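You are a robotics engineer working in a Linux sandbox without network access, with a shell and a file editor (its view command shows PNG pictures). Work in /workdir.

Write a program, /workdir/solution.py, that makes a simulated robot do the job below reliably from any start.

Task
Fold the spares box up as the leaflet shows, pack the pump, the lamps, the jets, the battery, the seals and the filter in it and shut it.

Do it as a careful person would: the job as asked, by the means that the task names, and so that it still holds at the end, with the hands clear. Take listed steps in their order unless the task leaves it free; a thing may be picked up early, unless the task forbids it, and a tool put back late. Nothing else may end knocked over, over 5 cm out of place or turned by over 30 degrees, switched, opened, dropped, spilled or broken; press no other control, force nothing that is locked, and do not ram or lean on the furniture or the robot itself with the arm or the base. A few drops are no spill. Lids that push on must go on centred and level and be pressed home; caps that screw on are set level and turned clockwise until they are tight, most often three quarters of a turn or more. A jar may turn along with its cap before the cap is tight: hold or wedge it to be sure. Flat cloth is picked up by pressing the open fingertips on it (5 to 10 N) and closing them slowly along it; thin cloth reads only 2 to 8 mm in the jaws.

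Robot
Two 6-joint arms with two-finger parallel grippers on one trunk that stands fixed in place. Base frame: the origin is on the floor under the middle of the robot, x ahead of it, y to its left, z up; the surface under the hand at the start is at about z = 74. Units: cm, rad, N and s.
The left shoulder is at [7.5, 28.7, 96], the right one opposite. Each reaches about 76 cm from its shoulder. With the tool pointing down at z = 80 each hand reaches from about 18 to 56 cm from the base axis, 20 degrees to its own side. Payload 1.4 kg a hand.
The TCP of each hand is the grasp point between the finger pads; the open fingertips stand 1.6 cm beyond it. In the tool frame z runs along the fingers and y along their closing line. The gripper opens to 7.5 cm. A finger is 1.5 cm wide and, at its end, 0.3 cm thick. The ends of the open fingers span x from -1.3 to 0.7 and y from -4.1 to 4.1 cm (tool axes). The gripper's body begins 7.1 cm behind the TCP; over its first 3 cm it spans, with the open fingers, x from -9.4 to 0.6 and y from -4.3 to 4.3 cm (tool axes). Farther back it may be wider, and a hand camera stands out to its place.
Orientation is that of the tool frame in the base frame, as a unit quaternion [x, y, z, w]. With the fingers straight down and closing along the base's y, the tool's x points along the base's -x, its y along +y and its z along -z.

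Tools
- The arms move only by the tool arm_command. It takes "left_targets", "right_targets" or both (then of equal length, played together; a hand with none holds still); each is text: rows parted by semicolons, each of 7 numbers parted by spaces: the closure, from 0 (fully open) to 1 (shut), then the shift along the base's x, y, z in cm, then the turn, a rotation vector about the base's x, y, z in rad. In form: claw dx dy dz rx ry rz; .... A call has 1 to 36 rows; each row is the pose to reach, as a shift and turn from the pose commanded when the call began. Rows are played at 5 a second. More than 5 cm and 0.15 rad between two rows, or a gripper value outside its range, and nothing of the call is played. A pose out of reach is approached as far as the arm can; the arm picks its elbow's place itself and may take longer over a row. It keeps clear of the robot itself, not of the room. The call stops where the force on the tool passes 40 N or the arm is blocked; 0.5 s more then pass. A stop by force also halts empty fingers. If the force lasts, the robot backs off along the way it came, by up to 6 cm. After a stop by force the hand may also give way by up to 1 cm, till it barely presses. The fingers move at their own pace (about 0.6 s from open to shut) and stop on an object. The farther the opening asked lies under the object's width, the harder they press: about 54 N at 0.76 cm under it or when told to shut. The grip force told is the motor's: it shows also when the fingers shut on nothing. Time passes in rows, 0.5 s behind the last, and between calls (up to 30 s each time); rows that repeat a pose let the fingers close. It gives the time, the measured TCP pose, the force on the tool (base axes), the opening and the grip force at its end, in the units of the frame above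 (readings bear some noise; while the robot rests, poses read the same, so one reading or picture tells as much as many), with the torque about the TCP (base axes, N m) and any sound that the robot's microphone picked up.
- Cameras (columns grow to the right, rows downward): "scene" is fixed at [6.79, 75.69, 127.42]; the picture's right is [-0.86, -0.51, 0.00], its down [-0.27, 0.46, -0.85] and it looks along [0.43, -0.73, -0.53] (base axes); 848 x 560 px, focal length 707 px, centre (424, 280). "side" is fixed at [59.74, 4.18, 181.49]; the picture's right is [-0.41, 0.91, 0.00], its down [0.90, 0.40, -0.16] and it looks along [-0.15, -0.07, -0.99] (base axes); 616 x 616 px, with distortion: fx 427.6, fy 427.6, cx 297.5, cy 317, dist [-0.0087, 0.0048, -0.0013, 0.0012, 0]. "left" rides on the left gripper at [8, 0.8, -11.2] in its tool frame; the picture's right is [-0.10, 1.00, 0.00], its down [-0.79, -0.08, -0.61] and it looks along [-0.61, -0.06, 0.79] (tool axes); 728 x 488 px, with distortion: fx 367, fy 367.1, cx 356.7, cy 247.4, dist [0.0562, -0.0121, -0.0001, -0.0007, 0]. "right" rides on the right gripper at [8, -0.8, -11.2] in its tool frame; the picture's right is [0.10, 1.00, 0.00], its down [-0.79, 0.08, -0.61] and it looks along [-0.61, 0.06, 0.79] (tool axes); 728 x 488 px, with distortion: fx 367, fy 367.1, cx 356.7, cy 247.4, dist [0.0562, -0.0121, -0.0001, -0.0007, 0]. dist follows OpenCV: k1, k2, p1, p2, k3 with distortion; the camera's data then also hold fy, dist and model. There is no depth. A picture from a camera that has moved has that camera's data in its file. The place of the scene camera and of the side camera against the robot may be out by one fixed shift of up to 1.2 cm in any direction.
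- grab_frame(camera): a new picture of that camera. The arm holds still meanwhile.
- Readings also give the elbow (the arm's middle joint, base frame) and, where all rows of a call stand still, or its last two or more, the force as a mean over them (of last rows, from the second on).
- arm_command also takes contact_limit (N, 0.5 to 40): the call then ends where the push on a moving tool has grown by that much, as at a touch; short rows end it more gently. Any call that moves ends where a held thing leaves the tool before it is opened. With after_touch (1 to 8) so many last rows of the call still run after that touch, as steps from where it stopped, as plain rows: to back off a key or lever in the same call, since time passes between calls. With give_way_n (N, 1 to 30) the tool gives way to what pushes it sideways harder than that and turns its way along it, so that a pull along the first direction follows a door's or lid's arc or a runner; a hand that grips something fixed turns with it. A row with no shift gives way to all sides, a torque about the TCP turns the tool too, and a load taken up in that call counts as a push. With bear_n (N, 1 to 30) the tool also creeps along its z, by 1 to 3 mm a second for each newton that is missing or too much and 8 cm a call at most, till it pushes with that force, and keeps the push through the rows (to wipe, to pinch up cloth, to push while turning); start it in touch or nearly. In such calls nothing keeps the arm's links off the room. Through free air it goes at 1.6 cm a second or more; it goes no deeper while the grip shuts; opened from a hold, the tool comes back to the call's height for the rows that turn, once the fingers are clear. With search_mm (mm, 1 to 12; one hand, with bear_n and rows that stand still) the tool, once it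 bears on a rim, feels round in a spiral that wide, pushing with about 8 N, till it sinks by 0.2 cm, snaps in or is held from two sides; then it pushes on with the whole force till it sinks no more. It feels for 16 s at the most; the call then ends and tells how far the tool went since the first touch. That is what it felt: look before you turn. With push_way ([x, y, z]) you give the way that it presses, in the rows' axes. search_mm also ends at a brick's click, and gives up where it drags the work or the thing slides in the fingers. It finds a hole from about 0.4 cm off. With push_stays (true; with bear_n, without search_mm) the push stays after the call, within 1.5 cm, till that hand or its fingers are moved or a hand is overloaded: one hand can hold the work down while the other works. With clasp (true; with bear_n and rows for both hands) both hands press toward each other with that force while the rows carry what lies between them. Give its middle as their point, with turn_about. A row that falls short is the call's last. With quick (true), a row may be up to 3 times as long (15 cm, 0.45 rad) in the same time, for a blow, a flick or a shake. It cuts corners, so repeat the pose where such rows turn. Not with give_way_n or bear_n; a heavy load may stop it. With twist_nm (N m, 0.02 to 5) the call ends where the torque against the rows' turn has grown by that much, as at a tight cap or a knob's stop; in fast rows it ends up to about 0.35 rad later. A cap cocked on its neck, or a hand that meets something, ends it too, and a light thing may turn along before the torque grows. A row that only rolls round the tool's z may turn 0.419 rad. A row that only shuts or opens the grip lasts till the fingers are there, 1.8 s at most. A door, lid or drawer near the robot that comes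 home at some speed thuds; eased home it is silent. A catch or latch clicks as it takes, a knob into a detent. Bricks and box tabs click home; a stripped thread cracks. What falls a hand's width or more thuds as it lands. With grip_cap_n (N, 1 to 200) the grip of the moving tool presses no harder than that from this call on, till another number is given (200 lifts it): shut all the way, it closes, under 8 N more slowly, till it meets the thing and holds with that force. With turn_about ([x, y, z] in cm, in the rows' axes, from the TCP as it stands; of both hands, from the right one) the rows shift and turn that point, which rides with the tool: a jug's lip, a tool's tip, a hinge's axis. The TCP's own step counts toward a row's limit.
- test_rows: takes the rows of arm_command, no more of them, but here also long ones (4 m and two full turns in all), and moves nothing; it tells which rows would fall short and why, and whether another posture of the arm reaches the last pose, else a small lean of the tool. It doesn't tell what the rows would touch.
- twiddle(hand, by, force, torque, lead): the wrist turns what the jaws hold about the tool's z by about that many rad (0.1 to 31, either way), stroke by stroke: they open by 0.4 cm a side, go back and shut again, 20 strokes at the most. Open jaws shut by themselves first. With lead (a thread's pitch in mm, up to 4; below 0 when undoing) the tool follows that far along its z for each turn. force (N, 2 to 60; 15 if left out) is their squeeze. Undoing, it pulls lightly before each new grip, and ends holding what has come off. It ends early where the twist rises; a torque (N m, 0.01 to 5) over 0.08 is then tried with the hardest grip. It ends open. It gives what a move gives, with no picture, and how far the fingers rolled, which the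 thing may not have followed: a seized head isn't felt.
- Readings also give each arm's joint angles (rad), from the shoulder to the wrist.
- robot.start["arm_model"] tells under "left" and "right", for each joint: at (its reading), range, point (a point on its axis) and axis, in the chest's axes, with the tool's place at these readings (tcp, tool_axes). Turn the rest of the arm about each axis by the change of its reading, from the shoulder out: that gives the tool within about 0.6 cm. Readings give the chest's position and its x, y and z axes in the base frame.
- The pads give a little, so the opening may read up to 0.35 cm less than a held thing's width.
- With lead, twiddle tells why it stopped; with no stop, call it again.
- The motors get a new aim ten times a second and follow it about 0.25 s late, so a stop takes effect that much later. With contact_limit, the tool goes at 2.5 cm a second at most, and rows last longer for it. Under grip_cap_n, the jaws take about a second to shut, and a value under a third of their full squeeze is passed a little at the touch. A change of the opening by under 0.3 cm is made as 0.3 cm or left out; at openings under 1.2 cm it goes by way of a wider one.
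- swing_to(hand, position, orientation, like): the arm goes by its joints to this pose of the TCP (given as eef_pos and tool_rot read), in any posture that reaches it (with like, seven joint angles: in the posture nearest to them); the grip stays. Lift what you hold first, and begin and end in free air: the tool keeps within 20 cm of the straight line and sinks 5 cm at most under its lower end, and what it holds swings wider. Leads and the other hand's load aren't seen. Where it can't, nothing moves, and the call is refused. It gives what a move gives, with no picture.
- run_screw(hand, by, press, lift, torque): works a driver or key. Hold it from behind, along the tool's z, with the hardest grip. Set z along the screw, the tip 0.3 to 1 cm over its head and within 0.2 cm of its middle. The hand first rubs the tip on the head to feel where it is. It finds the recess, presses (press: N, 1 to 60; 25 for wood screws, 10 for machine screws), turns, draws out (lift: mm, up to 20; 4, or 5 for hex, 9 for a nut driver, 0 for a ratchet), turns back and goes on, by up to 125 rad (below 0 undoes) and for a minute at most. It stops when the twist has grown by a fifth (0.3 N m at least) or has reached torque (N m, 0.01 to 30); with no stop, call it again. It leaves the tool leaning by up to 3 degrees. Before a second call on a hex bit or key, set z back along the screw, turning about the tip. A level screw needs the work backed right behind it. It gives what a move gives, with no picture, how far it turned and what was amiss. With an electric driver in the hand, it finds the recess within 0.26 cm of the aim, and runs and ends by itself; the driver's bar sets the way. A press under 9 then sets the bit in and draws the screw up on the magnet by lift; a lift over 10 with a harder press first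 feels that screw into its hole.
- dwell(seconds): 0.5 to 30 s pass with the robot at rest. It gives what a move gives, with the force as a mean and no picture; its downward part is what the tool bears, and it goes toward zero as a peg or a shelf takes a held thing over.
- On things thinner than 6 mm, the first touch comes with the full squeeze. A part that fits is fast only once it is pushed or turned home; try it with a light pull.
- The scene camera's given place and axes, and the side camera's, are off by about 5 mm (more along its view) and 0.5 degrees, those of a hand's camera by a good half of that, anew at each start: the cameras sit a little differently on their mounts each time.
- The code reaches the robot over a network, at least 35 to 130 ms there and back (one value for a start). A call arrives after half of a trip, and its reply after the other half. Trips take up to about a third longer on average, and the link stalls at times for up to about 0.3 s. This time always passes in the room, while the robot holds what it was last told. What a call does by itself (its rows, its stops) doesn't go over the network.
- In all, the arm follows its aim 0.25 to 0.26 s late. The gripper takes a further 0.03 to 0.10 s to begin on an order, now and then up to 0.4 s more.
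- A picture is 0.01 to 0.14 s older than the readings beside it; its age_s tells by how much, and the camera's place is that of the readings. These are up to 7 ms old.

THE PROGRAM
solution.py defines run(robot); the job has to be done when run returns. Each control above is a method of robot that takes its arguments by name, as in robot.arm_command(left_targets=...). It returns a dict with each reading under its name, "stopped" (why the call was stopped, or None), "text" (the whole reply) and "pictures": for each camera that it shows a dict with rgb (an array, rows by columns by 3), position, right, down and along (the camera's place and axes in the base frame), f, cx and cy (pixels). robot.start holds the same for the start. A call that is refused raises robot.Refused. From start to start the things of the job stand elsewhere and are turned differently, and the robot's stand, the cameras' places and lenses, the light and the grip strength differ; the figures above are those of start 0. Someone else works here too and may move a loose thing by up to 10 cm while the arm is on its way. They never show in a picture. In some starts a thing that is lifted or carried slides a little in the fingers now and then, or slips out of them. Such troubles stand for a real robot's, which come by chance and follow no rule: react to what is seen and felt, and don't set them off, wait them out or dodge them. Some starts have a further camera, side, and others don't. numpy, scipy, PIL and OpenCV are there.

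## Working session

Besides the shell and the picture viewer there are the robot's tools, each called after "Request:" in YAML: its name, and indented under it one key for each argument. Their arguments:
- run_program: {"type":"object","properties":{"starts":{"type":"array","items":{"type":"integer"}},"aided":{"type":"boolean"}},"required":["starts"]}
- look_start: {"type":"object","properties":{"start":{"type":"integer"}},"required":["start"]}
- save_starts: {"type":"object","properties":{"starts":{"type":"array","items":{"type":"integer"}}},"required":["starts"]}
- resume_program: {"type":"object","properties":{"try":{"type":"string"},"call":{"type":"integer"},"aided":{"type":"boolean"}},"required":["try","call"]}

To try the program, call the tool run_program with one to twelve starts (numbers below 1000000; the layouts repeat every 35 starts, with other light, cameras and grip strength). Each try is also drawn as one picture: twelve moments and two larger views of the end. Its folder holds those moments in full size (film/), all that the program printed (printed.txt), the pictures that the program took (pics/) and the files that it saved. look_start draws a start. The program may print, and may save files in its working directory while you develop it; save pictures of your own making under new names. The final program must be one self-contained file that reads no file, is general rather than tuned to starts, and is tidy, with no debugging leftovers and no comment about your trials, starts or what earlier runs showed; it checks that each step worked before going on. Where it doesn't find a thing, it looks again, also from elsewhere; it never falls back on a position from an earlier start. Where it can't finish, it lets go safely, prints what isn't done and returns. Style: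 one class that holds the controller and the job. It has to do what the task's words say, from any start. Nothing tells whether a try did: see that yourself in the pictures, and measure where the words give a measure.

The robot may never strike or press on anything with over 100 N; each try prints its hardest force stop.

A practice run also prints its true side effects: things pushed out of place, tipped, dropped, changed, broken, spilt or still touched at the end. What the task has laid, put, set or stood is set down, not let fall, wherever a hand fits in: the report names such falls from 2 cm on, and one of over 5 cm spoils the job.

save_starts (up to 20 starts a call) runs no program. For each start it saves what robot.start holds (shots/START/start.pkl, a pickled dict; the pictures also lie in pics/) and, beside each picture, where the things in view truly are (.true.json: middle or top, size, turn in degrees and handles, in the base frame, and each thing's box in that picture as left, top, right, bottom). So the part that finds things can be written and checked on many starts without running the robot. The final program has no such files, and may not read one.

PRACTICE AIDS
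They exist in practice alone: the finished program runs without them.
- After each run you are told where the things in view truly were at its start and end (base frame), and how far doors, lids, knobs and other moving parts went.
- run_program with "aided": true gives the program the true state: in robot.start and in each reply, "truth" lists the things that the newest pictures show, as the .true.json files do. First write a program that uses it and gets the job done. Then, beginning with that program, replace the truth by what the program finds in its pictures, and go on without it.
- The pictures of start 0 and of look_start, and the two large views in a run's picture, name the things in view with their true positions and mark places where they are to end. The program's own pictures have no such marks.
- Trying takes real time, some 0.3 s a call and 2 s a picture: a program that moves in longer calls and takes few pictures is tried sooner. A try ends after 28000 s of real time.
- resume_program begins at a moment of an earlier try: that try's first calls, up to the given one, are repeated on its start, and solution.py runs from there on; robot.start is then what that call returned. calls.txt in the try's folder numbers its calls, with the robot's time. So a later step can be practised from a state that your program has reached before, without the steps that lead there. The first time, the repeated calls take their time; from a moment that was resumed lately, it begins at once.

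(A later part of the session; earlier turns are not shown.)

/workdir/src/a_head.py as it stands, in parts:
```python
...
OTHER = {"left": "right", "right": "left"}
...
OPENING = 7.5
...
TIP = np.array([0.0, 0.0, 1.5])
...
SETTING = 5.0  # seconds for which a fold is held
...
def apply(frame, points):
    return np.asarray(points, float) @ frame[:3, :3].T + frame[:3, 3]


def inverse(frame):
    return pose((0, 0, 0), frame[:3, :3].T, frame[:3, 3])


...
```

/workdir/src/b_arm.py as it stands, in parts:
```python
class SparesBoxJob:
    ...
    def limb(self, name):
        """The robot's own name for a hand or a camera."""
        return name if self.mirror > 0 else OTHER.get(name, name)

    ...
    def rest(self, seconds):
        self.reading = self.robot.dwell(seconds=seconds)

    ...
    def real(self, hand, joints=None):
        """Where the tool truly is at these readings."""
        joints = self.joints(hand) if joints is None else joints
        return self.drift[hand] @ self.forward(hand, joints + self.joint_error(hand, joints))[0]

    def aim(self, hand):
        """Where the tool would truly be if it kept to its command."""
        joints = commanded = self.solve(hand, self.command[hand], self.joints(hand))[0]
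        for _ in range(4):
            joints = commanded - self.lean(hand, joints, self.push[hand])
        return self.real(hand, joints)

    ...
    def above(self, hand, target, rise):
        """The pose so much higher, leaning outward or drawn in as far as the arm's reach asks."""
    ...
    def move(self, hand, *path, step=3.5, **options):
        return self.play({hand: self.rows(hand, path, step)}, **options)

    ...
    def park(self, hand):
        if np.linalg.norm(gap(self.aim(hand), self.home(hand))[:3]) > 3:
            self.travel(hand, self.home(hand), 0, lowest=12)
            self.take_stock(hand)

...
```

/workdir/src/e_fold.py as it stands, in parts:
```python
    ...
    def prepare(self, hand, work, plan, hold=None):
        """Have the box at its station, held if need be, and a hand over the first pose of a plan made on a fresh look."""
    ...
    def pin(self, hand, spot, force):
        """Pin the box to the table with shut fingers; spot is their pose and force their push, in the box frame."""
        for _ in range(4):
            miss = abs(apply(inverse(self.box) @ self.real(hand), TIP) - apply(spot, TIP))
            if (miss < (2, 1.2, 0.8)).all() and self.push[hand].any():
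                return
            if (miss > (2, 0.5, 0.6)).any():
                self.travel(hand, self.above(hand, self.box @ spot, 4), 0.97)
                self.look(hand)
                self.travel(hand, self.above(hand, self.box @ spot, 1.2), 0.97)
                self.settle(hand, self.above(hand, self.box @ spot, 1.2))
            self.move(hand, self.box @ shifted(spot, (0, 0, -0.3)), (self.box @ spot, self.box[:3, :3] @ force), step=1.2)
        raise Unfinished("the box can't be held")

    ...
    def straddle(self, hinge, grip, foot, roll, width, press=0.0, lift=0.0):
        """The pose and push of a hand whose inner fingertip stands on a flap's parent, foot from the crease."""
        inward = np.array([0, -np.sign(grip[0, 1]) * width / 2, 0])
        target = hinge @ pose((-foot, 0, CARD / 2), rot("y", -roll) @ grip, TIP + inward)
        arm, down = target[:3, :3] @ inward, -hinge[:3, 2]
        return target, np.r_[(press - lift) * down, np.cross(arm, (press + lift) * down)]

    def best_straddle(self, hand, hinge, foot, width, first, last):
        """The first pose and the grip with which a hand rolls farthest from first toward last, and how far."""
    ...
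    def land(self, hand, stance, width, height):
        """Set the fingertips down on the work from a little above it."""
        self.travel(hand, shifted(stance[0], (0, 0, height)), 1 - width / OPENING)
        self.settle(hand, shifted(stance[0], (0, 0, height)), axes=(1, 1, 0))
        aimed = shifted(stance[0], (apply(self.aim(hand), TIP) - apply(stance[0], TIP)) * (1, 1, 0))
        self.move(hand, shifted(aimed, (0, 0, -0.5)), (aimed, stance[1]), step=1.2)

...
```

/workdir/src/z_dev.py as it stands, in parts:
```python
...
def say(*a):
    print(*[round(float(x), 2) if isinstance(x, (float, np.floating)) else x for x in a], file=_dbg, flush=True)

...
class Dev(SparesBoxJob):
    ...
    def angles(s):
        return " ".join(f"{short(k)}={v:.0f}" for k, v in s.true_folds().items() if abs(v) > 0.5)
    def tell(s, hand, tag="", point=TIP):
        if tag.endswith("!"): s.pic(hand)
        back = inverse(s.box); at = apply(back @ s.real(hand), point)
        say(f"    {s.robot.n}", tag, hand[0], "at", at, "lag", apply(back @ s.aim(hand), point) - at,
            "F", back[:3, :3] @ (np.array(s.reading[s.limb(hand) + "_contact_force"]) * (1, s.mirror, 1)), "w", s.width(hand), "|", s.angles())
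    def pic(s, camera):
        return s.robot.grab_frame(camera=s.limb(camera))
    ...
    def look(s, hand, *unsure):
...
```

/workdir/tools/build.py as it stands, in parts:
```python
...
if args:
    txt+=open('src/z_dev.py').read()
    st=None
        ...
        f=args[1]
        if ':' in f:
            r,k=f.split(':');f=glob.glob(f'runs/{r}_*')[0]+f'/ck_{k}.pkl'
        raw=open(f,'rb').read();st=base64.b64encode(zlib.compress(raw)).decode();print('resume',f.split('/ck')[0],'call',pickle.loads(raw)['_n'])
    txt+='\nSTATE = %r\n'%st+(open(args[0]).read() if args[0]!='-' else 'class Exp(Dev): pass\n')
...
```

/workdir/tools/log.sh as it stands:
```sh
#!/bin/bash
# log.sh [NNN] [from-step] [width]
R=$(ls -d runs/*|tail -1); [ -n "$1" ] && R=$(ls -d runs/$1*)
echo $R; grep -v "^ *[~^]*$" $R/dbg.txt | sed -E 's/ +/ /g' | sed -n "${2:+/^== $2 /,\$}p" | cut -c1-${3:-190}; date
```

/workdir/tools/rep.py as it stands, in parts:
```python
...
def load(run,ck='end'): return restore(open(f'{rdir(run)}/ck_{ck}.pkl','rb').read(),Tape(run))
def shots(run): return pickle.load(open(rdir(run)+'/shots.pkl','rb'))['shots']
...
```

```bash
cd /workdir; tools/log.sh 081; ls runs | tail -8; ls start0 start0/pics; cat tools/rep.py
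```

```text
runs/081_start10
trial 8 5 False
 box [-0.01 0.71] -9.0 ('l', array([ 0.64, 33.43, 0.12]), array([-1.4, 7.4, 6.7])) ('r', array([ 0.56, -19.19, 0.24]), array([-0.4, -4.8, 3. ])) 
 box [2.42 0.08] -6.0 ('l', array([ 2.08, 33.45, 0.14]), array([-5.4, 3.6, 5.2])) ('r', array([ 0.5 , -19.28, 0.19]), array([-2.2, -3.9, 1.9])) 
 box [ 3.14 -0.01] -5.0 ('l', array([ 4.03, 33.34, 0.17]), array([-4.6, 4.6, 6.9])) ('r', array([ 0.75, -19.43, 0.14]), array([-4.9, -5.1, 4.4])) 
 box [ 4.29 -0.23] -5.0 ('l', array([ 6.18, 33.37, 0.13]), array([-6.4, 4.1, 7.3])) ('r', array([ 0.83, -19.37, 0.1 ]), array([-5.6, -4.3, 6.7])) 
trial -6 6 False
 box [-0.01 0.1 ] -6.0 ('l', array([ 0.65, 33.39, 0.08]), array([0.2, 7.3, 8.5])) ('r', array([ 0.71, -19.16, 0.17]), array([-0.9, -6.2, 7.3])) 
 box [-0.62 0.14] -6.0 ('l', array([ 0.6 , 33.32, 0.16]), array([4.6, 4.9, 6.1])) ('r', array([ 0.29, -19.23, 0.18]), array([ 4.7, -5.8, 7.5])) 
 box [-1.92 0.1 ] -6.0 ('l', array([ 0.3 , 33.35, 0.19]), array([5.4, 6.4, 4.6])) ('r', array([ 0.37, -19.24, 0.21]), array([ 5.2, -6.8, 4.7])) 
 box [-3.64 0.22] -6.0 ('l', array([ 0.36, 33.35, 0.1 ]), array([5.3, 4.5, 5.8])) ('r', array([ 0.28, -19.33, 0.19]), array([ 5.2, -5.5, 6. ])) 
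trial 7 5 True
 box [0. 0.] -6.0 ('l', array([ 0.7 , 32.36, 0.78]), array([-1.6, 6.4, 10.9])) ('r', array([ 0.64, -18.12, 0.85]), array([-1.1, -6.5, 11.1])) 
 box [0. 0.] -6.0 ('l', array([ 0.98, 32.16, 0.74]), array([-7.1, 6.7, 12.4])) ('r', array([ 2.09, -17.41, 0.81]), array([-5.4, -3.5, 11. ])) 
 box [ 0.11 -0.09] -6.0 ('l', array([ 1.86, 31.78, 0.7 ]), array([-7.8, 2.3, 13.4])) ('r', array([ 4.04, -16.4 , 0.76]), array([-5.8, -2.5, 11.6])) 
 box [ 0.21 -0.08] -6.0 ('l', array([ 3.12, 31.22, 0.71]), array([-7.6, 0.6, 17.5])) ('r', array([ 10.17, -15.34, 0.74]), array([-0.3, -2.5, 3.9])) 
Traceback (most recent call last):
 File "solution.py", line 1982, in run
 s.exp()
 File "solution.py", line 1977, in exp
 s.trial(8,5,False);s.trial(-6,6,False,6);s.trial(7,5,True);s.trial(-7,4,False,4)
 File "solution.py", line 1962, in trial
 else: grips=s.end_grips(hand,boxes)
 File "solution.py", line 1129, in end_grips
 raise Unfinished(f"the {hand} hand can't reach the end of the blank")
<run_path>.Unfinished: the right hand can't reach the end of the blank
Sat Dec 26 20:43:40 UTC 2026
074_start10
075_start10
076_start10
077_start10
078_start10
079_start10
080_start10
081_start10
start0:
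pics

start0/pics:
000_left.json
000_left.png
000_right.json
000_right.png
000_scene.json
000_scene.png
000_side.json
000_side.png
"""replay helpers: load(run, ck) -> job ; shot(run, n) -> job ready to repeat the look at call n"""
import sys,os,json,glob,pickle,numpy as np,cv2
from PIL import Image
os.chdir('/workdir/tmp')
np.set_printoptions(precision=2,suppress=True,linewidth=200)
exec(''.join(open(f).read() for f in sorted(glob.glob('/workdir/src/[a-h]_*.py'))))
def rdir(run): return glob.glob('/workdir/runs/%03d_*'%int(run))[0]
class Tape:
    class Refused(Exception): pass
    def __init__(s,run,k=0):
        R=rdir(run);n=pickle.load(open(R+'/shots.pkl','rb'))['grabs']
        F=sorted(glob.glob(R+'/pics/*.png'),key=lambda f:int(f.split('/')[-1].split('_')[0]))
        s.files=F[len(F)-n:];s.k=k
        st=int(R.split('start')[-1]);p=f'/workdir/shots/{st}/start.pkl'
        if os.path.exists(p): s.start=pickle.load(open(p,'rb'))
    def grab_frame(s,camera):
        f=s.files[s.k];s.k+=1;assert f.endswith(camera+'.png'),(f,camera)
        d=json.load(open(f[:-4]+'.json'));d['rgb']=np.array(Image.open(f).convert('RGB'));return {'pictures':{camera:d}}
    def arm_command(s,**k): raise RuntimeError('would move')
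def restore(raw,robot):
    s=SparesBoxJob.__new__(SparesBoxJob);s.__dict__.update(pickle.loads(raw));s.robot=robot;return s
def load(run,ck='end'): return restore(open(f'{rdir(run)}/ck_{ck}.pkl','rb').read(),Tape(run))
def shots(run): return pickle.load(open(rdir(run)+'/shots.pkl','rb'))['shots']
def shot(run,n):
    h=[h for h in shots(run) if h['n']==n][0]
    return restore(h['state'],Tape(run,h['grab'])),h
def overlay(s,v,box,folds):
    im=v['rgb'][...,::-1].astype(np.uint8).copy()
    im[v['clear']<0.5]=im[v['clear']<0.5]//2+np.array([60,0,0],np.uint8)
    e=s.outline(v,box,folds)
    if len(e['pixels']):
        st,_=s.edge_strength(v,e,2);st=st.max(1)
        for p,f,k in zip(e['pixels'],e['free'],st):
            cv2.circle(im,(int(round(p[0])),int(round(p[1]))),2 if v['camera'] in HANDS else 1,((0,255,0) if k>0.2 else (0,0,255)) if f else ((255,255,0) if k>0.13 else (255,0,255)),-1)
    return im
def side_by_side(ims,name='m'):
    h=max(i.shape[0] for i in ims)
    cv2.imwrite(f'/workdir/tmp/{name}.png',np.hstack([cv2.copyMakeBorder(i,0,h-i.shape[0],0,0,0) for i in ims]))
if __name__=='__main__':
    s,h=shot(sys.argv[1],int(sys.argv[2]));kind,hand,*unsure=h['call']
    s.drift[hand]=np.eye(4);views=[s.view(c) for c in (hand,'scene')]
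    f=s.track(views,unsure);print(unsure,f['share'],f['hits'],f['box'][:2,3],heading(f['box']),'true',h.get('true box',np.eye(4))[:2,3])
    print({k:(round(s.folds[k]),round(v),h.get('true',{}).get(k)) for k,v in f['folds'].items() if abs(v)>3 or k in unsure})
    side_by_side([overlay(s,v,f['box'],f['folds']) for v in views])
```

```bash
cd /workdir; python3 - <<'E'
t=open('tools/build.py').read()
t=t.replace("""        if ':' in f:
            r,k=f.split(':');f=glob.glob(f'runs/{r}_*')[0]+f'/ck_{k}.pkl'
        raw=open(f,'rb').read();""","""        raw=None
        if ':' in f:
            r,k=f.split(':');R=glob.glob(f'runs/{r}_*')[0];f=R+f'/ck_{k}.pkl'
            if k[0]=='@': raw=[h for h in pickle.load(open(R+'/shots.pkl','rb'))['shots'] if h['n']==int(k[1:])][0]['state']
        raw=raw or open(f,'rb').read();""")
open('tools/build.py','w').write(t)
E
cat > exp/y2.py <<'E'
class Exp(Dev):
    def bring(s,work): pass
    def pry(self, hand, name, along, work):
        def plan():
            hinge = self.hinge(name, along)
            edge = self.edge(name, hinge, along)
            return *self.best_straddle(hand, hinge, 0, edge[0] - 0.25, -3.3, 46), hinge, edge
        def at(*stance):
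            return self.straddle(hinge, grip, 0, *stance)
        _, grip, roll, hinge, edge = self.prepare(hand, work, plan)
        say('pry',roll,np.degrees(np.arccos(-grip[2,2])),edge)
        def foot(tag):
            self.pic(hand); w=self.width(hand); sg=np.sign(grip[0,1])
            say('  ',self.robot.n,tag,'in',apply(inverse(hinge)@self.real(hand),TIP+(0,-sg*w/2,0)),'out',apply(inverse(hinge)@self.real(hand),TIP+(0,sg*w/2,0)),'w',w,'F',np.array(self.reading[hand+'_contact_force']),self.angles())
        wide = edge[0] + 0.9
        self.land(hand, at(-3.3, wide, 18, -6), wide, 2 + edge[2]); foot('landed')
        self.move(hand, 1, at(-3.3, edge[0] - 0.25, 18, -6), step=1, grip_cap_n=14)
        self.rest(0.6); foot('bite')
        span = self.width(hand)
        if span > edge[0] - 1.2:
            self.move(hand, at(0, span, 22), at(5, span, 25, 3), step=1); foot('5')
            self.move(hand, at(20, span, 24, 3), step=1); foot('20')
            self.move(hand, at(roll, span, 23, 3), step=1); foot('top')
            self.rest(2.5)
        self.move(hand, 1 - wide / OPENING, at(roll / 2, wide, 6), at(0, wide)[0], self.above(hand, at(0, wide)[0], 7))
        self.folds[name] += 18
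        self.look(hand, name)
    def crease(self, hand, name, along, work, top, outer=6):
        def plan():
            hinge = self.hinge(name, along)
            edge = self.edge(name, hinge, along)
            foot = min(5.2, 6.9 - edge[0])
            return *self.best_straddle(hand, hinge, foot, 5, 0, 38), hinge, edge, foot
        def at(*stance):
            return self.straddle(hinge, grip, foot, *stance)
        _, grip, roll, hinge, edge, foot = self.prepare(hand, work, plan)
        say('crease',roll,np.degrees(np.arccos(-grip[2,2])),edge,foot)
        def tell(tag):
            self.pic(hand); w=self.width(hand); sg=np.sign(grip[0,1])
            say('  ',self.robot.n,tag,'in',apply(inverse(hinge)@self.real(hand),TIP+(0,-sg*w/2,0)),'out',apply(inverse(hinge)@self.real(hand),TIP+(0,sg*w/2,0)),'w',w,'F',np.array(self.reading[hand+'_contact_force']),self.angles())
        span = foot + max(edge[0], 0.3)
        wide, last = min(OPENING, span + 1.2), foot * np.sin(np.radians(top)) / np.sin(np.radians(top - roll))
        self.land(hand, at(0, wide, 12), wide, 1.5 + edge[2])
        path = [1 - span / OPENING, at(0, span, 16)]
        for share in np.linspace(0, 1, 11)[1:]:
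            width = span + share * (last - span)
            path += [1 - width / OPENING, at(roll * share ** 0.7, width, 16 +(outer-9) * share, -outer * share)]
        self.move(hand, *path, step=1.0, grip_cap_n=200); tell('top')
        self.rest(SETTING); tell('held')
        wide = foot + 1.2
        self.move(hand, 1 - wide / OPENING, at(roll / 2, wide, 6), at(0, wide)[0], self.above(hand, at(0, wide)[0], 8))
        self.folds[name] = min(88, self.folds[name] + 30)
        self.look(hand, name)
    def exp(s):
        s.look('right'); n=('side',1)
        for k in range(4):
            if s.folds[n]<33: s.pry('right',n,-4,'far side')
        s.crease('right',n,-4,'x',158)
        s.crease('right',n,-4,'x',168,10)
        s.crease('right',n,-4,'x',172,14)
E
python3 tools/build.py exp/y2.py 077:@139
```

```text
resume runs/077_start10 call 139
2023 lines
```

Request:
resume_program:
  try: "runs/077_start10"
  call: 139
  aided: true

```text
start 10: the program ran to its end; ended at 343 s after 101 calls; force stops 0; side effects: none; picture: runs/082_start10/film.png
truly, at the start (base frame, cm): spares box middle [34.9, 1.3, 74.1], turned -9.0 degrees; pump middle [64.8, 42.1, 75.0], turned -92.0 degrees; spares box inside top [34.9, 1.5, 74.3], turned -9.0 degrees; lamps middle [21.8, 36.0, 74.8], turned 100.0 degrees; jets middle [48.6, 41.2, 74.9], turned -56.0 degrees; battery middle [47.7, -23.5, 75.0], turned -49.0 degrees; seals middle [22.6, -26.4, 74.8], turned 124.0 degrees; filter middle [32.2, -39.1, 75.0], turned -131.0 degrees; spares box left back ear middle [23.9, 13.9, 74.1], turned to 0.0 degrees (shut 90.0, open 0.0); spares box back wall middle [36.5, 12.0, 74.1], turned to -0.0 degrees (shut 90.0, open 0.0); spares box left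 lid wing middle [26.5, 24.3, 74.1], turned to 0.0 degrees (shut 90.0, open 0.0); spares box lid middle [38.1, 22.2, 74.1], turned to 0.0 degrees (shut 90.0, open 0.0); spares box left side middle [22.2, 3.3, 74.1], turned to 0.0 degrees (shut 90.0, open 0.0); spares box lid flap middle [39.6, 32.0, 74.1], turned to 0.0 degrees (shut 90.0, open 0.0); spares box right back ear middle [49.2, 10.0, 74.1], turned to 0.0 degrees (shut 90.0, open 0.0); spares box right lid wing middle [49.7, 20.8, 74.1], turned to 0.0 degrees (shut 90.0, open 0.0)
truly, at the end (base frame, cm): spares box middle [37.2, 0.3, 74.1], turned -7.0 degrees; pump middle [64.8, 42.1, 75.0], turned -92.0 degrees; spares box inside top [37.2, 0.5, 74.3], turned -7.0 degrees; lamps middle [27.4, 43.7, 74.8], turned 124.0 degrees; jets middle [48.6, 41.2, 74.9], turned -56.0 degrees; battery middle [42.8, -31.2, 75.0], turned -2.0 degrees; seals middle [22.6, -26.4, 74.8], turned 124.0 degrees; filter middle [32.2, -39.1, 75.0], turned -131.0 degrees; spares box right side middle [47.6, -1.0, 76.8], turned to 83.3 degrees (shut 90.0, open 0.0); spares box right front ear middle [46.2, -11.7, 76.8], turned to 0.1 degrees (shut 90.0, open 0.0); spares box front wall middle [35.8, -10.4, 74.2], turned to 0.3 degrees (shut 90.0, open 0.0); spares box wall top middle [35.4, -13.4, 74.2], turned to -0.0 degrees (shut 90.0, open 0.0); spares box right back ear middle [49.0, 9.7, 76.8], turned to 0.2 degrees (shut 90.0, open 0.0); spares box inner wall middle [35.1, -16.3, 74.2], turned to -0.0 degrees (shut 90.0, open 0.0); spares box back wall middle [38.6, 11.1, 74.2], turned to 0.0 degrees (shut 90.0, open 0.0); spares box left side middle [24.5, 2.0, 74.2], turned to 0.1 degrees (shut 90.0, open 0.0)
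truly, parts that move: spares box left back ear turns from 90 (shut) to 0 (open) degrees: 0 at the start, 0 to 0 on the way, 0 at the end; spares box back wall turns from 90 (shut) to 0 (open) degrees: -0 at the start, -0 to 0.1 on the way, 0 at the end; spares box left lid wing turns from 90 (shut) to 0 (open) degrees: 0 at the start, 0 to 0 on the way, 0 at the end; spares box lid turns from 90 (shut) to 0 (open) degrees: 0 at the start, 0 to 0 on the way, 0 at the end; spares box left side turns from 90 (shut) to 0 (open) degrees: 0 at the start, 0 to 0.1 on the way, 0.1 at the end; spares box lid flap turns from 90 (shut) to 0 (open) degrees: 0 at the start, 0 to 0 on the way, -0 at the end; spares box right back ear turns from 90 (shut) to 0 (open) degrees: 0 at the start, -9.5 to 0.3 on the way, 0.2 at the end; spares box right lid wing turns from 90 (shut) to 0 (open) degrees: 0 at the start, 0 to 0.1 on the way, 0.1 at the end
```

```bash
cd /workdir; tools/log.sh
```

```text
runs/082_start10
 139 look r (37.4,0.4,-7) sh 0.89/341 dr -0.2,-0.1,-0.0 err -0.2,-0.2,-0.2 
pry 46.0 12.0 [ 5.3 -0. -0.02]
 145 landed in [0.18 0.06 0.08] out [ 6.36 0.09 -0.18] w 6.19 F [ 2.6 1.2 22.4] 
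 148 bite in [0.23 0.01 0.05] out [ 5.24 0.02 -0.17] w 5.02 F [ 0.7 1. 22.9] 
 150 5 in [0.12 0.14 0.11] out [5.09 0.16 0.56] w 4.99 F [ 0.3 0.5 23.3] S+=8
 152 20 in [0.21 0.08 0.18] out [3.84 0.09 1.46] w 3.85 F [-0.8 0.2 17.2] 
 154 top in [0.27 0.03 0.16] out [0.27 0.03 0.16] w 0.0 F [0.5 1.2 9.3] 
 156 look r (37.6,0.2,-7) sh 0.89/337 dr -0.2,-0.1,-0.0 err -0.2,-0.3,0.2 S+=-0(0) 
pry 46.0 12.0 [ 5.3 -0. -0.01]
 161 landed in [0.07 0.13 0.06] out [ 6.23 0.13 -0.2 ] w 6.16 F [-2.1 0.3 21.8] 
 164 bite in [ 0.1 0.14 -0.02] out [ 5.17 0.14 -0.26] w 5.07 F [ 0.1 0. 22.1] 
 166 5 in [-0.03 0.19 0.08] out [5.02 0.2 0.5 ] w 5.07 F [ 1.7 0.5 22. ] S+=8
 168 20 in [0.42 0.1 0.19] out [2.93 0.13 1.05] w 2.65 F [-0.8 0.5 16.4] S+=2
 170 top in [ 0.54 -0.04 0.2 ] out [ 0.54 -0.04 0.2 ] w 0.0 F [0.3 1.3 8. ] S+=2
 172 look r (38.1,-0.1,-6) sh 0.90/343 dr -0.2,-0.1,-0.1 err -0.2,-0.2,0.1 S+=3(3) 
pry 46.0 12.0 [ 5.29 -0. 0.24]
 177 landed in [-0.06 -0.18 -0.06] out [ 6.13 -0.16 -0.33] w 6.19 F [-2.9 -0.1 21.7] S+=3
 180 bite in [ 0.01 -0.11 0. ] out [ 5.13 -0.1 -0.24] w 5.12 F [ 1.3 0.8 22.9] S+=3
 182 5 in [-0.17 0.04 0.03] out [4.93 0.07 0.46] w 5.12 F [ 1.2 0.8 22.3] S+=11
 184 20 in [-0.12 -0.06 0.1 ] out [ 4.5 -0.05 1.73] w 4.89 F [ 2. 0.6 15.8] S+=26
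 186 top in [-0.22 0.05 0.24] out [3.15 0.04 3.64] w 4.78 F [ 0.2 -0.1 12.3] S+=51
 188 look r (38.1,-0.1,-6) sh 0.90/338 dr -0.2,-0.0,0.0 err -0.2,-0.2,0.2 S+=23(23) 
pry 46.0 12.0 [4.89 0. 2.04]
 196 landed in [-0.1 -0.32 0.01] out [ 5.78 -0.34 -0.26] w 5.88 F [-1.3 -0.9 23.9] S+=23
 199 bite in [-0.05 -0.28 0.03] out [ 4.65 -0.29 -0.22] w 4.71 F [ 0.5 -0.2 22.3] S+=23
 201 5 in [-0.08 -0.22 0.11] out [ 4.54 -0.24 0.49] w 4.63 F [ 1.1 0.9 23.8] S+=32
 203 20 in [-0.19 -0.1 0.26] out [ 4.09 -0.14 1.73] w 4.52 F [-1. -0.1 18.2] S+=47
 205 top in [-0.26 -0.17 0.36] out [ 2.82 -0.21 3.39] w 4.32 F [-2.7 0.2 15.8] S+=74
 207 look r (38.1,-0.1,-6) sh 0.89/328 dr -0.2,-0.2,-0.0 err -0.2,-0.2,0.3 S+=41(39) 
crease 38 0.0 [4. 0. 3.48] 2.9
 213 top in [-2.25 -0.05 0.07] out [-1.27 -0.06 0.84] w 1.25 F [ 3.5 -1.6 13.4] S+=129
 215 held in [-2.24 -0.03 0.08] out [-1.26 -0.05 0.85] w 1.25 F [ 2.5 -1.6 14.5] S+=129
 216 look r (37.7,-0.1,-7) sh 0.87/331 dr -0.2,0.1,-0.2 err -0.2,-0.2,-0.5 S+=75(75) 
crease 38 0.0 [ 1.36 -0. 5.12] 5.2
 225 top in [-3.64 0.35 0.14] out [-2.44 0.3 1.14] w 1.56 F [ 6.6 -0.2 10.6] S+=140 F+=-7 B+=-7
 227 held in [-3.68 0.29 0.1 ] out [-2.48 0.24 1.09] w 1.56 F [ 5.8 -1.1 11.9] S+=141 F+=-9 B+=-10
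 228 look r (37.4,-0.0,-7) sh 0.87/315 dr -0.1,0.0,-0.2 err -0.3,-0.2,0.1 S+=82(83) 
crease 38 0.0 [0.72 0. 5.25] 5.2
 235 top in [-3.33 0.12 0.21] out [-2.49 0.08 0.91] w 1.09 F [ 8.7 -0.4 12.3] S+=140 F+=-7 B+=-7
 237 held in [-3.3 0.15 0.22] out [-2.47 0.11 0.92] w 1.09 F [ 6.5 -0.4 12.8] S+=140 F+=-9 B+=-9
 238 look r (37.0,0.1,-8) sh 0.87/310 dr -0.2,0.1,-0.1 err -0.2,-0.2,-0.6 S+=83(83) 
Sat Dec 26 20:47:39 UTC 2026
```

```bash
cd /workdir; python3 - <<'E'
t=open('exp/y2.py').read()
t=t.replace("foot = min(5.2, 6.9 - edge[0])","foot = min(6.0, 6.8 - edge[0])")
t=t.replace("16 +(outer-9) * share, -outer * share)","16 +(P-outer-16) * share, -outer * share)").replace("top, outer=6)","top, outer=6, P=19)")
t=t[:t.index("    def exp(s)")]+'''    def exp(s):
        s.look('right'); n=('side',1)
        s.crease('right',n,-4,'x',150,12,26)
        s.crease('right',n,-4,'x',152,18,32)
'''
open('exp/y3.py','w').write(t)
E
python3 tools/build.py exp/y3.py 082:@216
```

```text
resume runs/082_start10 call 216
2020 lines
```

Request:
resume_program:
  try: "runs/082_start10"
  call: 216
  aided: true

```text
start 10: the program ran to its end; ended at 343 s after 25 calls; force stops 0; side effects: none; picture: runs/083_start10/film.png
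truly, at the start (base frame, cm): spares box middle [34.9, 1.3, 74.1], turned -9.0 degrees; pump middle [64.8, 42.1, 75.0], turned -92.0 degrees; spares box inside top [34.9, 1.5, 74.3], turned -9.0 degrees; lamps middle [21.8, 36.0, 74.8], turned 100.0 degrees; jets middle [48.6, 41.2, 74.9], turned -56.0 degrees; battery middle [47.7, -23.5, 75.0], turned -49.0 degrees; seals middle [22.6, -26.4, 74.8], turned 124.0 degrees; filter middle [32.2, -39.1, 75.0], turned -131.0 degrees; spares box left back ear middle [23.9, 13.9, 74.1], turned to 0.0 degrees (shut 90.0, open 0.0); spares box back wall middle [36.5, 12.0, 74.1], turned to -0.0 degrees (shut 90.0, open 0.0); spares box left lid wing middle [26.5, 24.3, 74.1], turned to 0.0 degrees (shut 90.0, open 0.0); spares box lid middle [38.1, 22.2, 74.1], turned to 0.0 degrees (shut 90.0, open 0.0); spares box left side middle [22.2, 3.3, 74.1], turned to 0.0 degrees (shut 90.0, open 0.0); spares box lid flap middle [39.6, 32.0, 74.1], turned to 0.0 degrees (shut 90.0, open 0.0); spares box right back ear middle [49.2, 10.0, 74.1], turned to 0.0 degrees (shut 90.0, open 0.0); spares box right lid wing middle [49.7, 20.8, 74.1], turned to 0.0 degrees (shut 90.0, open 0.0)
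truly, at the end (base frame, cm): spares box middle [37.7, 0.1, 74.1], turned -7.0 degrees; pump middle [64.8, 42.1, 75.0], turned -92.0 degrees; spares box inside top [37.8, 0.2, 74.3], turned -7.0 degrees; lamps middle [27.4, 43.7, 74.8], turned 124.0 degrees; jets middle [48.6, 41.2, 74.9], turned -56.0 degrees; battery middle [42.8, -31.2, 75.0], turned -2.0 degrees; seals middle [22.6, -26.4, 74.8], turned 124.0 degrees; filter middle [32.2, -39.1, 75.0], turned -131.0 degrees; spares box right side middle [48.2, -1.2, 76.8], turned to 82.7 degrees (shut 90.0, open 0.0); spares box right front ear middle [46.9, -11.9, 76.8], turned to 0.4 degrees (shut 90.0, open 0.0); spares box front wall middle [36.5, -10.7, 74.2], turned to 0.1 degrees (shut 90.0, open 0.0); spares box wall top middle [36.1, -13.7, 74.2], turned to -0.0 degrees (shut 90.0, open 0.0); spares box right back ear middle [49.4, 9.5, 76.8], turned to 0.4 degrees (shut 90.0, open 0.0); spares box inner wall middle [35.8, -16.6, 74.2], turned to -0.0 degrees (shut 90.0, open 0.0); spares box back wall middle [39.0, 10.8, 74.2], turned to 0.0 degrees (shut 90.0, open 0.0); spares box left side middle [25.0, 1.5, 74.2], turned to 0.1 degrees (shut 90.0, open 0.0)
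truly, parts that move: spares box left back ear turns from 90 (shut) to 0 (open) degrees: 0 at the start, 0 to 0 on the way, 0 at the end; spares box back wall turns from 90 (shut) to 0 (open) degrees: -0 at the start, -0 to 0.2 on the way, 0 at the end; spares box left lid wing turns from 90 (shut) to 0 (open) degrees: 0 at the start, 0 to 0 on the way, 0 at the end; spares box lid turns from 90 (shut) to 0 (open) degrees: 0 at the start, 0 to 0 on the way, 0 at the end; spares box left side turns from 90 (shut) to 0 (open) degrees: 0 at the start, 0 to 0.1 on the way, 0.1 at the end; spares box lid flap turns from 90 (shut) to 0 (open) degrees: 0 at the start, 0 to 0 on the way, 0 at the end; spares box right back ear turns from 90 (shut) to 0 (open) degrees: 0 at the start, -10.1 to 0.4 on the way, 0.4 at the end; spares box right lid wing turns from 90 (shut) to 0 (open) degrees: 0 at the start, 0 to 0.1 on the way, 0.1 at the end
```

```bash
cd /workdir; tools/log.sh
```

```text
runs/083_start10
 216 look r (37.7,-0.1,-7) sh 0.86/330 dr 0.1,0.1,-0.0 err -0.2,-0.2,-0.6 
crease 38 0.0 [ 1.59 -0. 5.06] 5.21
 225 top in [-4.67 0.28 0.1 ] out [-2.44 0.25 1.85] w 2.83 F [ 1.4 1.3 16. ] S+=138 F+=-7 B+=-7
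 227 held in [-4.65 0.31 0.13] out [-2.43 0.28 1.88] w 2.83 F [ 2.7 0. 16.8] S+=138 F+=-7 B+=-7
 228 look r (37.5,-0.1,-7) sh 0.88/319 dr -0.1,-0.1,-0.2 err -0.3,-0.1,0.1 S+=81(81) 
crease 38 0.0 [0.82 0. 5.24] 5.98
 236 top in [-5.45 0.06 -0.08] out [-2.97 0.03 1.82] w 3.12 F [ 2.7 0. 15.4] S+=140 F+=-10 B+=-10
 238 held in [-5.4 0.14 -0.04] out [-2.92 0.11 1.86] w 3.12 F [ 4.9 0.2 16. ] S+=140 F+=-10 B+=-10
 239 look r (37.5,-0.1,-7) sh 0.88/318 dr -0.2,0.1,-0.1 err -0.2,-0.2,0.1 S+=82(83) 
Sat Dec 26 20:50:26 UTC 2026
```

```bash
cd /workdir; python3 tools/build.py - 077:6 last=7
```

```text
resume runs/077_start10 call 347
1965 lines
```

Request:
resume_program:
  try: "runs/077_start10"
  call: 347
  aided: true

```text
start 10: the program ran to its end; ended at 616 s after 32 calls; force stops 0; side effects: none; picture: runs/084_start10/film.png
truly, at the start (base frame, cm): spares box middle [34.9, 1.3, 74.1], turned -9.0 degrees; pump middle [64.8, 42.1, 75.0], turned -92.0 degrees; spares box inside top [34.9, 1.5, 74.3], turned -9.0 degrees; lamps middle [21.8, 36.0, 74.8], turned 100.0 degrees; jets middle [48.6, 41.2, 74.9], turned -56.0 degrees; battery middle [47.7, -23.5, 75.0], turned -49.0 degrees; seals middle [22.6, -26.4, 74.8], turned 124.0 degrees; filter middle [32.2, -39.1, 75.0], turned -131.0 degrees; spares box left back ear middle [23.9, 13.9, 74.1], turned to 0.0 degrees (shut 90.0, open 0.0); spares box back wall middle [36.5, 12.0, 74.1], turned to -0.0 degrees (shut 90.0, open 0.0); spares box left lid wing middle [26.5, 24.3, 74.1], turned to 0.0 degrees (shut 90.0, open 0.0); spares box lid middle [38.1, 22.2, 74.1], turned to 0.0 degrees (shut 90.0, open 0.0); spares box left side middle [22.2, 3.3, 74.1], turned to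 0.0 degrees (shut 90.0, open 0.0); spares box lid flap middle [39.6, 32.0, 74.1], turned to 0.0 degrees (shut 90.0, open 0.0); spares box right back ear middle [49.2, 10.0, 74.1], turned to 0.0 degrees (shut 90.0, open 0.0); spares box right lid wing middle [49.7, 20.8, 74.1], turned to 0.0 degrees (shut 90.0, open 0.0)
truly, at the end (base frame, cm): spares box middle [38.9, 0.2, 74.2], turned -5.0 degrees; pump middle [64.8, 42.1, 75.0], turned -92.0 degrees; spares box inside top [38.9, 0.3, 74.3], turned -5.0 degrees; lamps middle [27.4, 43.7, 74.8], turned 124.0 degrees; jets middle [48.6, 41.2, 74.9], turned -56.0 degrees; battery middle [42.8, -31.2, 75.0], turned -2.0 degrees; seals middle [22.6, -26.4, 74.8], turned 124.0 degrees; filter middle [32.2, -39.1, 75.0], turned -131.0 degrees; spares box left front ear middle [30.5, -7.0, 77.2], turned to 88.0 degrees (shut 90.0, open 0.0); spares box left side middle [28.4, 1.1, 76.8], turned to 80.9 degrees (shut 90.0, open 0.0); spares box left back ear middle [29.3, 11.8, 76.8], turned to -0.7 degrees (shut 90.0, open 0.0); spares box front wall middle [37.9, -10.5, 74.9], turned to 16.5 degrees (shut 90.0, open 0.0); spares box wall top middle [37.7, -13.4, 75.8], turned to 0.0 degrees (shut 90.0, open 0.0); spares box inner wall middle [37.4, -16.2, 76.6], turned to -0.0 degrees (shut 90.0, open 0.0); spares box left lid wing middle [29.2, 22.6, 74.2], turned to 0.3 degrees (shut 90.0, open 0.0); spares box back wall middle [39.9, 11.0, 74.2], turned to -0.1 degrees (shut 90.0, open 0.0)
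truly, parts that move: spares box left back ear turns from 90 (shut) to 0 (open) degrees: 0 at the start, -6.5 to 0.3 on the way, -0.7 at the end; spares box back wall turns from 90 (shut) to 0 (open) degrees: -0 at the start, -2.8 to 0.6 on the way, -0.1 at the end; spares box left lid wing turns from 90 (shut) to 0 (open) degrees: 0 at the start, 0 to 0.3 on the way, 0.3 at the end; spares box lid turns from 90 (shut) to 0 (open) degrees: 0 at the start, 0 to 2.5 on the way, 0 at the end; spares box left side turns from 90 (shut) to 0 (open) degrees: 0 at the start, 0 to 138.3 on the way, 80.9 at the end; spares box lid flap turns from 90 (shut) to 0 (open) degrees: 0 at the start, 0 to 0 on the way, 0 at the end; spares box right back ear turns from 90 (shut) to 0 (open) degrees: 0 at the start, -8.4 to 0.1 on the way, 0 at the end; spares box right lid wing turns from 90 (shut) to 0 (open) degrees: 0 at the start, 0 to 0.1 on the way, 0.1 at the end
^^^^^^^^^^^^^^^^^^
  File "solution.py", line 1231, in pin
    raise Unfinished("the box can't be held")
<run_path>.Unfinished: the box can't be held
```

```bash
cd /workdir; tools/log.sh
```

```text
runs/084_start10
== 6 the front wall with its top and the inner wall call 347 t 0
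 347 t=0 tilt
 349 look r (38.9,-0.0,-5) sh 0.84/296 dr 0.0,-0.2,-0.1 err -0.2,-0.2,-0.1 
 357 look r (38.7,-0.1,-5) sh 0.83/288 dr 0.1,-0.2,-0.1 err -0.2,-0.3,-0.3 front=16(16) top=1(0) inner=1(-0) 
 359 t=603 roll_front
 ! 360 left hand out of reach, approached as far as the arm can: row 6 (row 6: the arm would meet the other arm; short by 2.6 cm and 0.07 rad)
 360 look l (38.7,-0.1,-5) sh 0.86/349 dr -0.1,0.0,-0.0 err -0.2,-0.3,-0.3 
 ! 363 left hand out of reach, approached as far as the arm can: row 2 (row 2: the arm would meet the other arm; short by 2.5 cm and 0.07 rad)
 ! 364 left hand out of reach, approached as far as the arm can: row 1 (row 1: the arm would meet the other arm; short by 1.3 cm and 0.017 rad)
 ! 365 left hand out of reach, approached as far as the arm can: row 1 (row 1: the arm would meet the other arm; short by 3.1 cm and 0.07 rad)
 365 look l (38.7,-0.1,-5) sh 0.86/335 dr 0.0,0.2,-0.0 err -0.2,-0.3,-0.3 
 ! 368 left hand out of reach, approached as far as the arm can: row 1 (row 1: the arm would meet the other arm; short by 2.9 cm and 0.07 rad)
 ! 369 left hand out of reach, approached as far as the arm can: row 1 (row 1: the arm would meet the other arm; short by 1.1 cm and 0.017 rad)
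 ! 370 left hand out of reach, approached as far as the arm can: row 1 (row 1: the arm would meet the other arm; short by 3.2 cm and 0.07 rad)
 370 look l (38.7,-0.1,-5) sh 0.87/339 dr 0.1,0.2,-0.1 err -0.2,-0.3,-0.3 
 ! 373 left hand out of reach, approached as far as the arm can: row 1 (row 1: the arm would meet the other arm; short by 3.1 cm and 0.07 rad)
 ! 374 left hand out of reach, approached as far as the arm can: row 1 (row 1: the arm would meet the other arm; short by 1.2 cm and 0.017 rad)
 ! 375 left hand out of reach, approached as far as the arm can: row 1 (row 1: the arm would meet the other arm; short by 2.9 cm and 0.07 rad)
 375 look l (38.7,-0.1,-5) sh 0.87/341 dr 0.1,0.2,-0.1 err -0.2,-0.3,-0.3 
 ! 378 left hand out of reach, approached as far as the arm can: row 1 (row 1: the arm would meet the other arm; short by 3.2 cm and 0.07 rad)
 ! 379 left hand out of reach, approached as far as the arm can: row 1 (row 1: the arm would meet the other arm; short by 1.1 cm and 0.017 rad)
 outside, touch, front, bend = self.prepare("right", "front", self.front_entry, lambda: self.hold_flat(-3, 5, 18))
 File "solution.py", line 1208, in prepare
 hold()
 File "solution.py", line 1424, in <lambda>
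 outside, touch, front, bend = self.prepare("right", "front", self.front_entry, lambda: self.hold_flat(-3, 5, 18))
 File "solution.py", line 1237, in hold_flat
 self.pin("left", pose(place, rot("z", turn) @ rot("y", -25) @ DOWN, TIP + (0.6, 0, 0.1)), (0, 0, -force))
 File "solution.py", line 1231, in pin
 raise Unfinished("the box can't be held")
<run_path>.Unfinished: the box can't be held
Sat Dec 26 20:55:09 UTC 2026
```

```bash
cd /workdir; python3 - <<'E'
t=open('src/e_fold.py').read()
t=t.replace("""            if (miss > (2, 0.5, 0.6)).any():
""","""            if (miss > (2, 0.5, 0.6)).any():
                self.park(OTHER[hand])
""")
t=t.replace("""            return *self.best_straddle(hand, hinge, 0, edge[0] - 0.25, -3.3, 46), hinge, edge

        def at(*stance):
            return self.straddle(hinge, grip, 0, *stance)

        _, grip, roll, hinge, edge = self.prepare(hand, work, plan)
        wide = edge[0] + 0.9
        self.land(hand, at(-3.3, wide, 18, -6), wide, 2 + edge[2])
        self.move(hand, 1, at(-3.3, edge[0] - 0.25, 18, -6), step=1, grip_cap_n=14)
""","""            return *self.best_straddle(hand, hinge, 0.3, edge[0], -3.3, 46), hinge, edge

        def at(*stance):
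            return self.straddle(hinge, grip, 0.3, *stance)

        _, grip, roll, hinge, edge = self.prepare(hand, work, plan)
        wide = edge[0] + 1.2
        self.land(hand, at(-3.3, wide, 18, -6), wide, 2 + edge[2])
        self.move(hand, 1, at(-3.3, edge[0], 18, -6), step=1, grip_cap_n=14)
""")
open('src/e_fold.py','w').write(t)
t=open('src/z_dev.py').read()
t=t.replace("    def pic(s, camera):","""    verbose = ()
    def play(s, rows, **options):
        r = super().play(rows, **options)
        f, names = sys._getframe(), []
        while f:
            if f.f_code.co_name not in ("play", "move", "move_both", "logged"): names.append((f.f_code.co_name, f.f_lineno))
            f = f.f_back
        if names[0][0] in s.verbose:
            s.pic(s.eye or list(rows)[0])
            for hand in rows: s.tell(hand, "%s:%d" % names[0])
        return r
    eye = None
    def pic(s, camera):""")
t=t.replace('''        say(f"    {s.robot.n}", tag, hand[0], "at", at, "lag", apply(back @ s.aim(hand), point) - at,
            "F", back[:3, :3] @ (np.array(s.reading[s.limb(hand) + "_contact_force"]) * (1, s.mirror, 1)), "w", s.width(hand), "|", s.angles())''',
'''        v = lambda a, d=1: ",".join(f"{x:.{d}f}" for x in a)
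        say(f"    {s.robot.n}", tag, hand[0], v(at), "lag", v(apply(back @ s.aim(hand), point) - at),
            "F", v(back[:3, :3] @ (np.array(s.reading[s.limb(hand) + "_contact_force"]) * (1, s.mirror, 1)), 0), "w", s.width(hand), "|", s.angles())''')
open('src/z_dev.py','w').write(t)
E
python3 tools/build.py - 077:6 last=7 'verbose=("roll_front","fold_front")'
```

```text
resume runs/077_start10 call 347
1980 lines
```

Request:
resume_program:
  try: "runs/077_start10"
  call: 347
  aided: true

```text
start 10: the program ran to its end; ended at 800 s after 332 calls; force stops 0; side effects: spares box is still touched; picture: runs/085_start10/film.png
truly, at the start (base frame, cm): spares box middle [34.9, 1.3, 74.1], turned -9.0 degrees; pump middle [64.8, 42.1, 75.0], turned -92.0 degrees; spares box inside top [34.9, 1.5, 74.3], turned -9.0 degrees; lamps middle [21.8, 36.0, 74.8], turned 100.0 degrees; jets middle [48.6, 41.2, 74.9], turned -56.0 degrees; battery middle [47.7, -23.5, 75.0], turned -49.0 degrees; seals middle [22.6, -26.4, 74.8], turned 124.0 degrees; filter middle [32.2, -39.1, 75.0], turned -131.0 degrees; spares box left back ear middle [23.9, 13.9, 74.1], turned to 0.0 degrees (shut 90.0, open 0.0); spares box back wall middle [36.5, 12.0, 74.1], turned to -0.0 degrees (shut 90.0, open 0.0); spares box left lid wing middle [26.5, 24.3, 74.1], turned to 0.0 degrees (shut 90.0, open 0.0); spares box lid middle [38.1, 22.2, 74.1], turned to 0.0 degrees (shut 90.0, open 0.0); spares box left side middle [22.2, 3.3, 74.1], turned to 0.0 degrees (shut 90.0, open 0.0); spares box lid flap middle [39.6, 32.0, 74.1], turned to 0.0 degrees (shut 90.0, open 0.0); spares box right back ear middle [49.2, 10.0, 74.1], turned to 0.0 degrees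 (shut 90.0, open 0.0); spares box right lid wing middle [49.7, 20.8, 74.1], turned to 0.0 degrees (shut 90.0, open 0.0)
truly, at the end (base frame, cm): spares box middle [39.4, -2.4, 74.1], turned -6.0 degrees; pump middle [64.8, 42.1, 75.0], turned -92.0 degrees; spares box inside top [39.5, -2.3, 74.3], turned -6.0 degrees; lamps middle [27.4, 43.7, 74.8], turned 124.0 degrees; jets middle [48.6, 41.2, 74.9], turned -56.0 degrees; battery middle [42.8, -31.2, 75.0], turned -2.0 degrees; seals middle [22.6, -26.4, 74.8], turned 124.0 degrees; filter middle [32.2, -39.1, 75.0], turned -131.0 degrees; spares box back wall middle [40.6, 8.3, 74.1], turned to 0.1 degrees (shut 90.0, open 0.0); spares box inner wall middle [38.1, -15.4, 78.2], turned to 69.4 degrees (shut 90.0, open 0.0); spares box front wall middle [38.3, -13.1, 74.7], turned to 12.7 degrees (shut 90.0, open 0.0); spares box left side middle [28.9, -1.3, 76.8], turned to 80.6 degrees (shut 90.0, open 0.0); spares box left back ear middle [30.0, 9.4, 76.8], turned to -0.4 degrees (shut 90.0, open 0.0); spares box left front ear middle [30.9, -9.7, 77.2], turned to 85.0 degrees (shut 90.0, open 0.0); spares box wall top middle [38.0, -16.0, 75.5], turned to 26.6 degrees (shut 90.0, open 0.0); spares box right front ear middle [46.2, -11.2, 77.2], turned to 85.8 degrees (shut 90.0, open 0.0)
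truly, parts that move: spares box left back ear turns from 90 (shut) to 0 (open) degrees: 0 at the start, -0.7 to 0 on the way, -0.4 at the end; spares box back wall turns from 90 (shut) to 0 (open) degrees: -0 at the start, -1.3 to 2.3 on the way, 0.1 at the end; spares box left lid wing turns from 90 (shut) to 0 (open) degrees: 0 at the start, 0 to 0.3 on the way, 0.3 at the end; spares box lid turns from 90 (shut) to 0 (open) degrees: 0 at the start, -0.1 to 5.2 on the way, 5.2 at the end; spares box left side turns from 90 (shut) to 0 (open) degrees: 0 at the start, 0 to 89.6 on the way, 80.6 at the end; spares box lid flap turns from 90 (shut) to 0 (open) degrees: 0 at the start, 0 to 0 on the way, 0 at the end; spares box right back ear turns from 90 (shut) to 0 (open) degrees: 0 at the start, 0 to 0.2 on the way, 0.2 at the end; spares box right lid wing turns from 90 (shut) to 0 (open) degrees: 0 at the start, 0 to 0.1 on the way, 0.1 at the end
tion.py", line 1464, in fold_front
    raise Unfinished("the inner wall's tabs don't catch")
<run_path>.Unfinished: the inner wall's tabs don't catch
```

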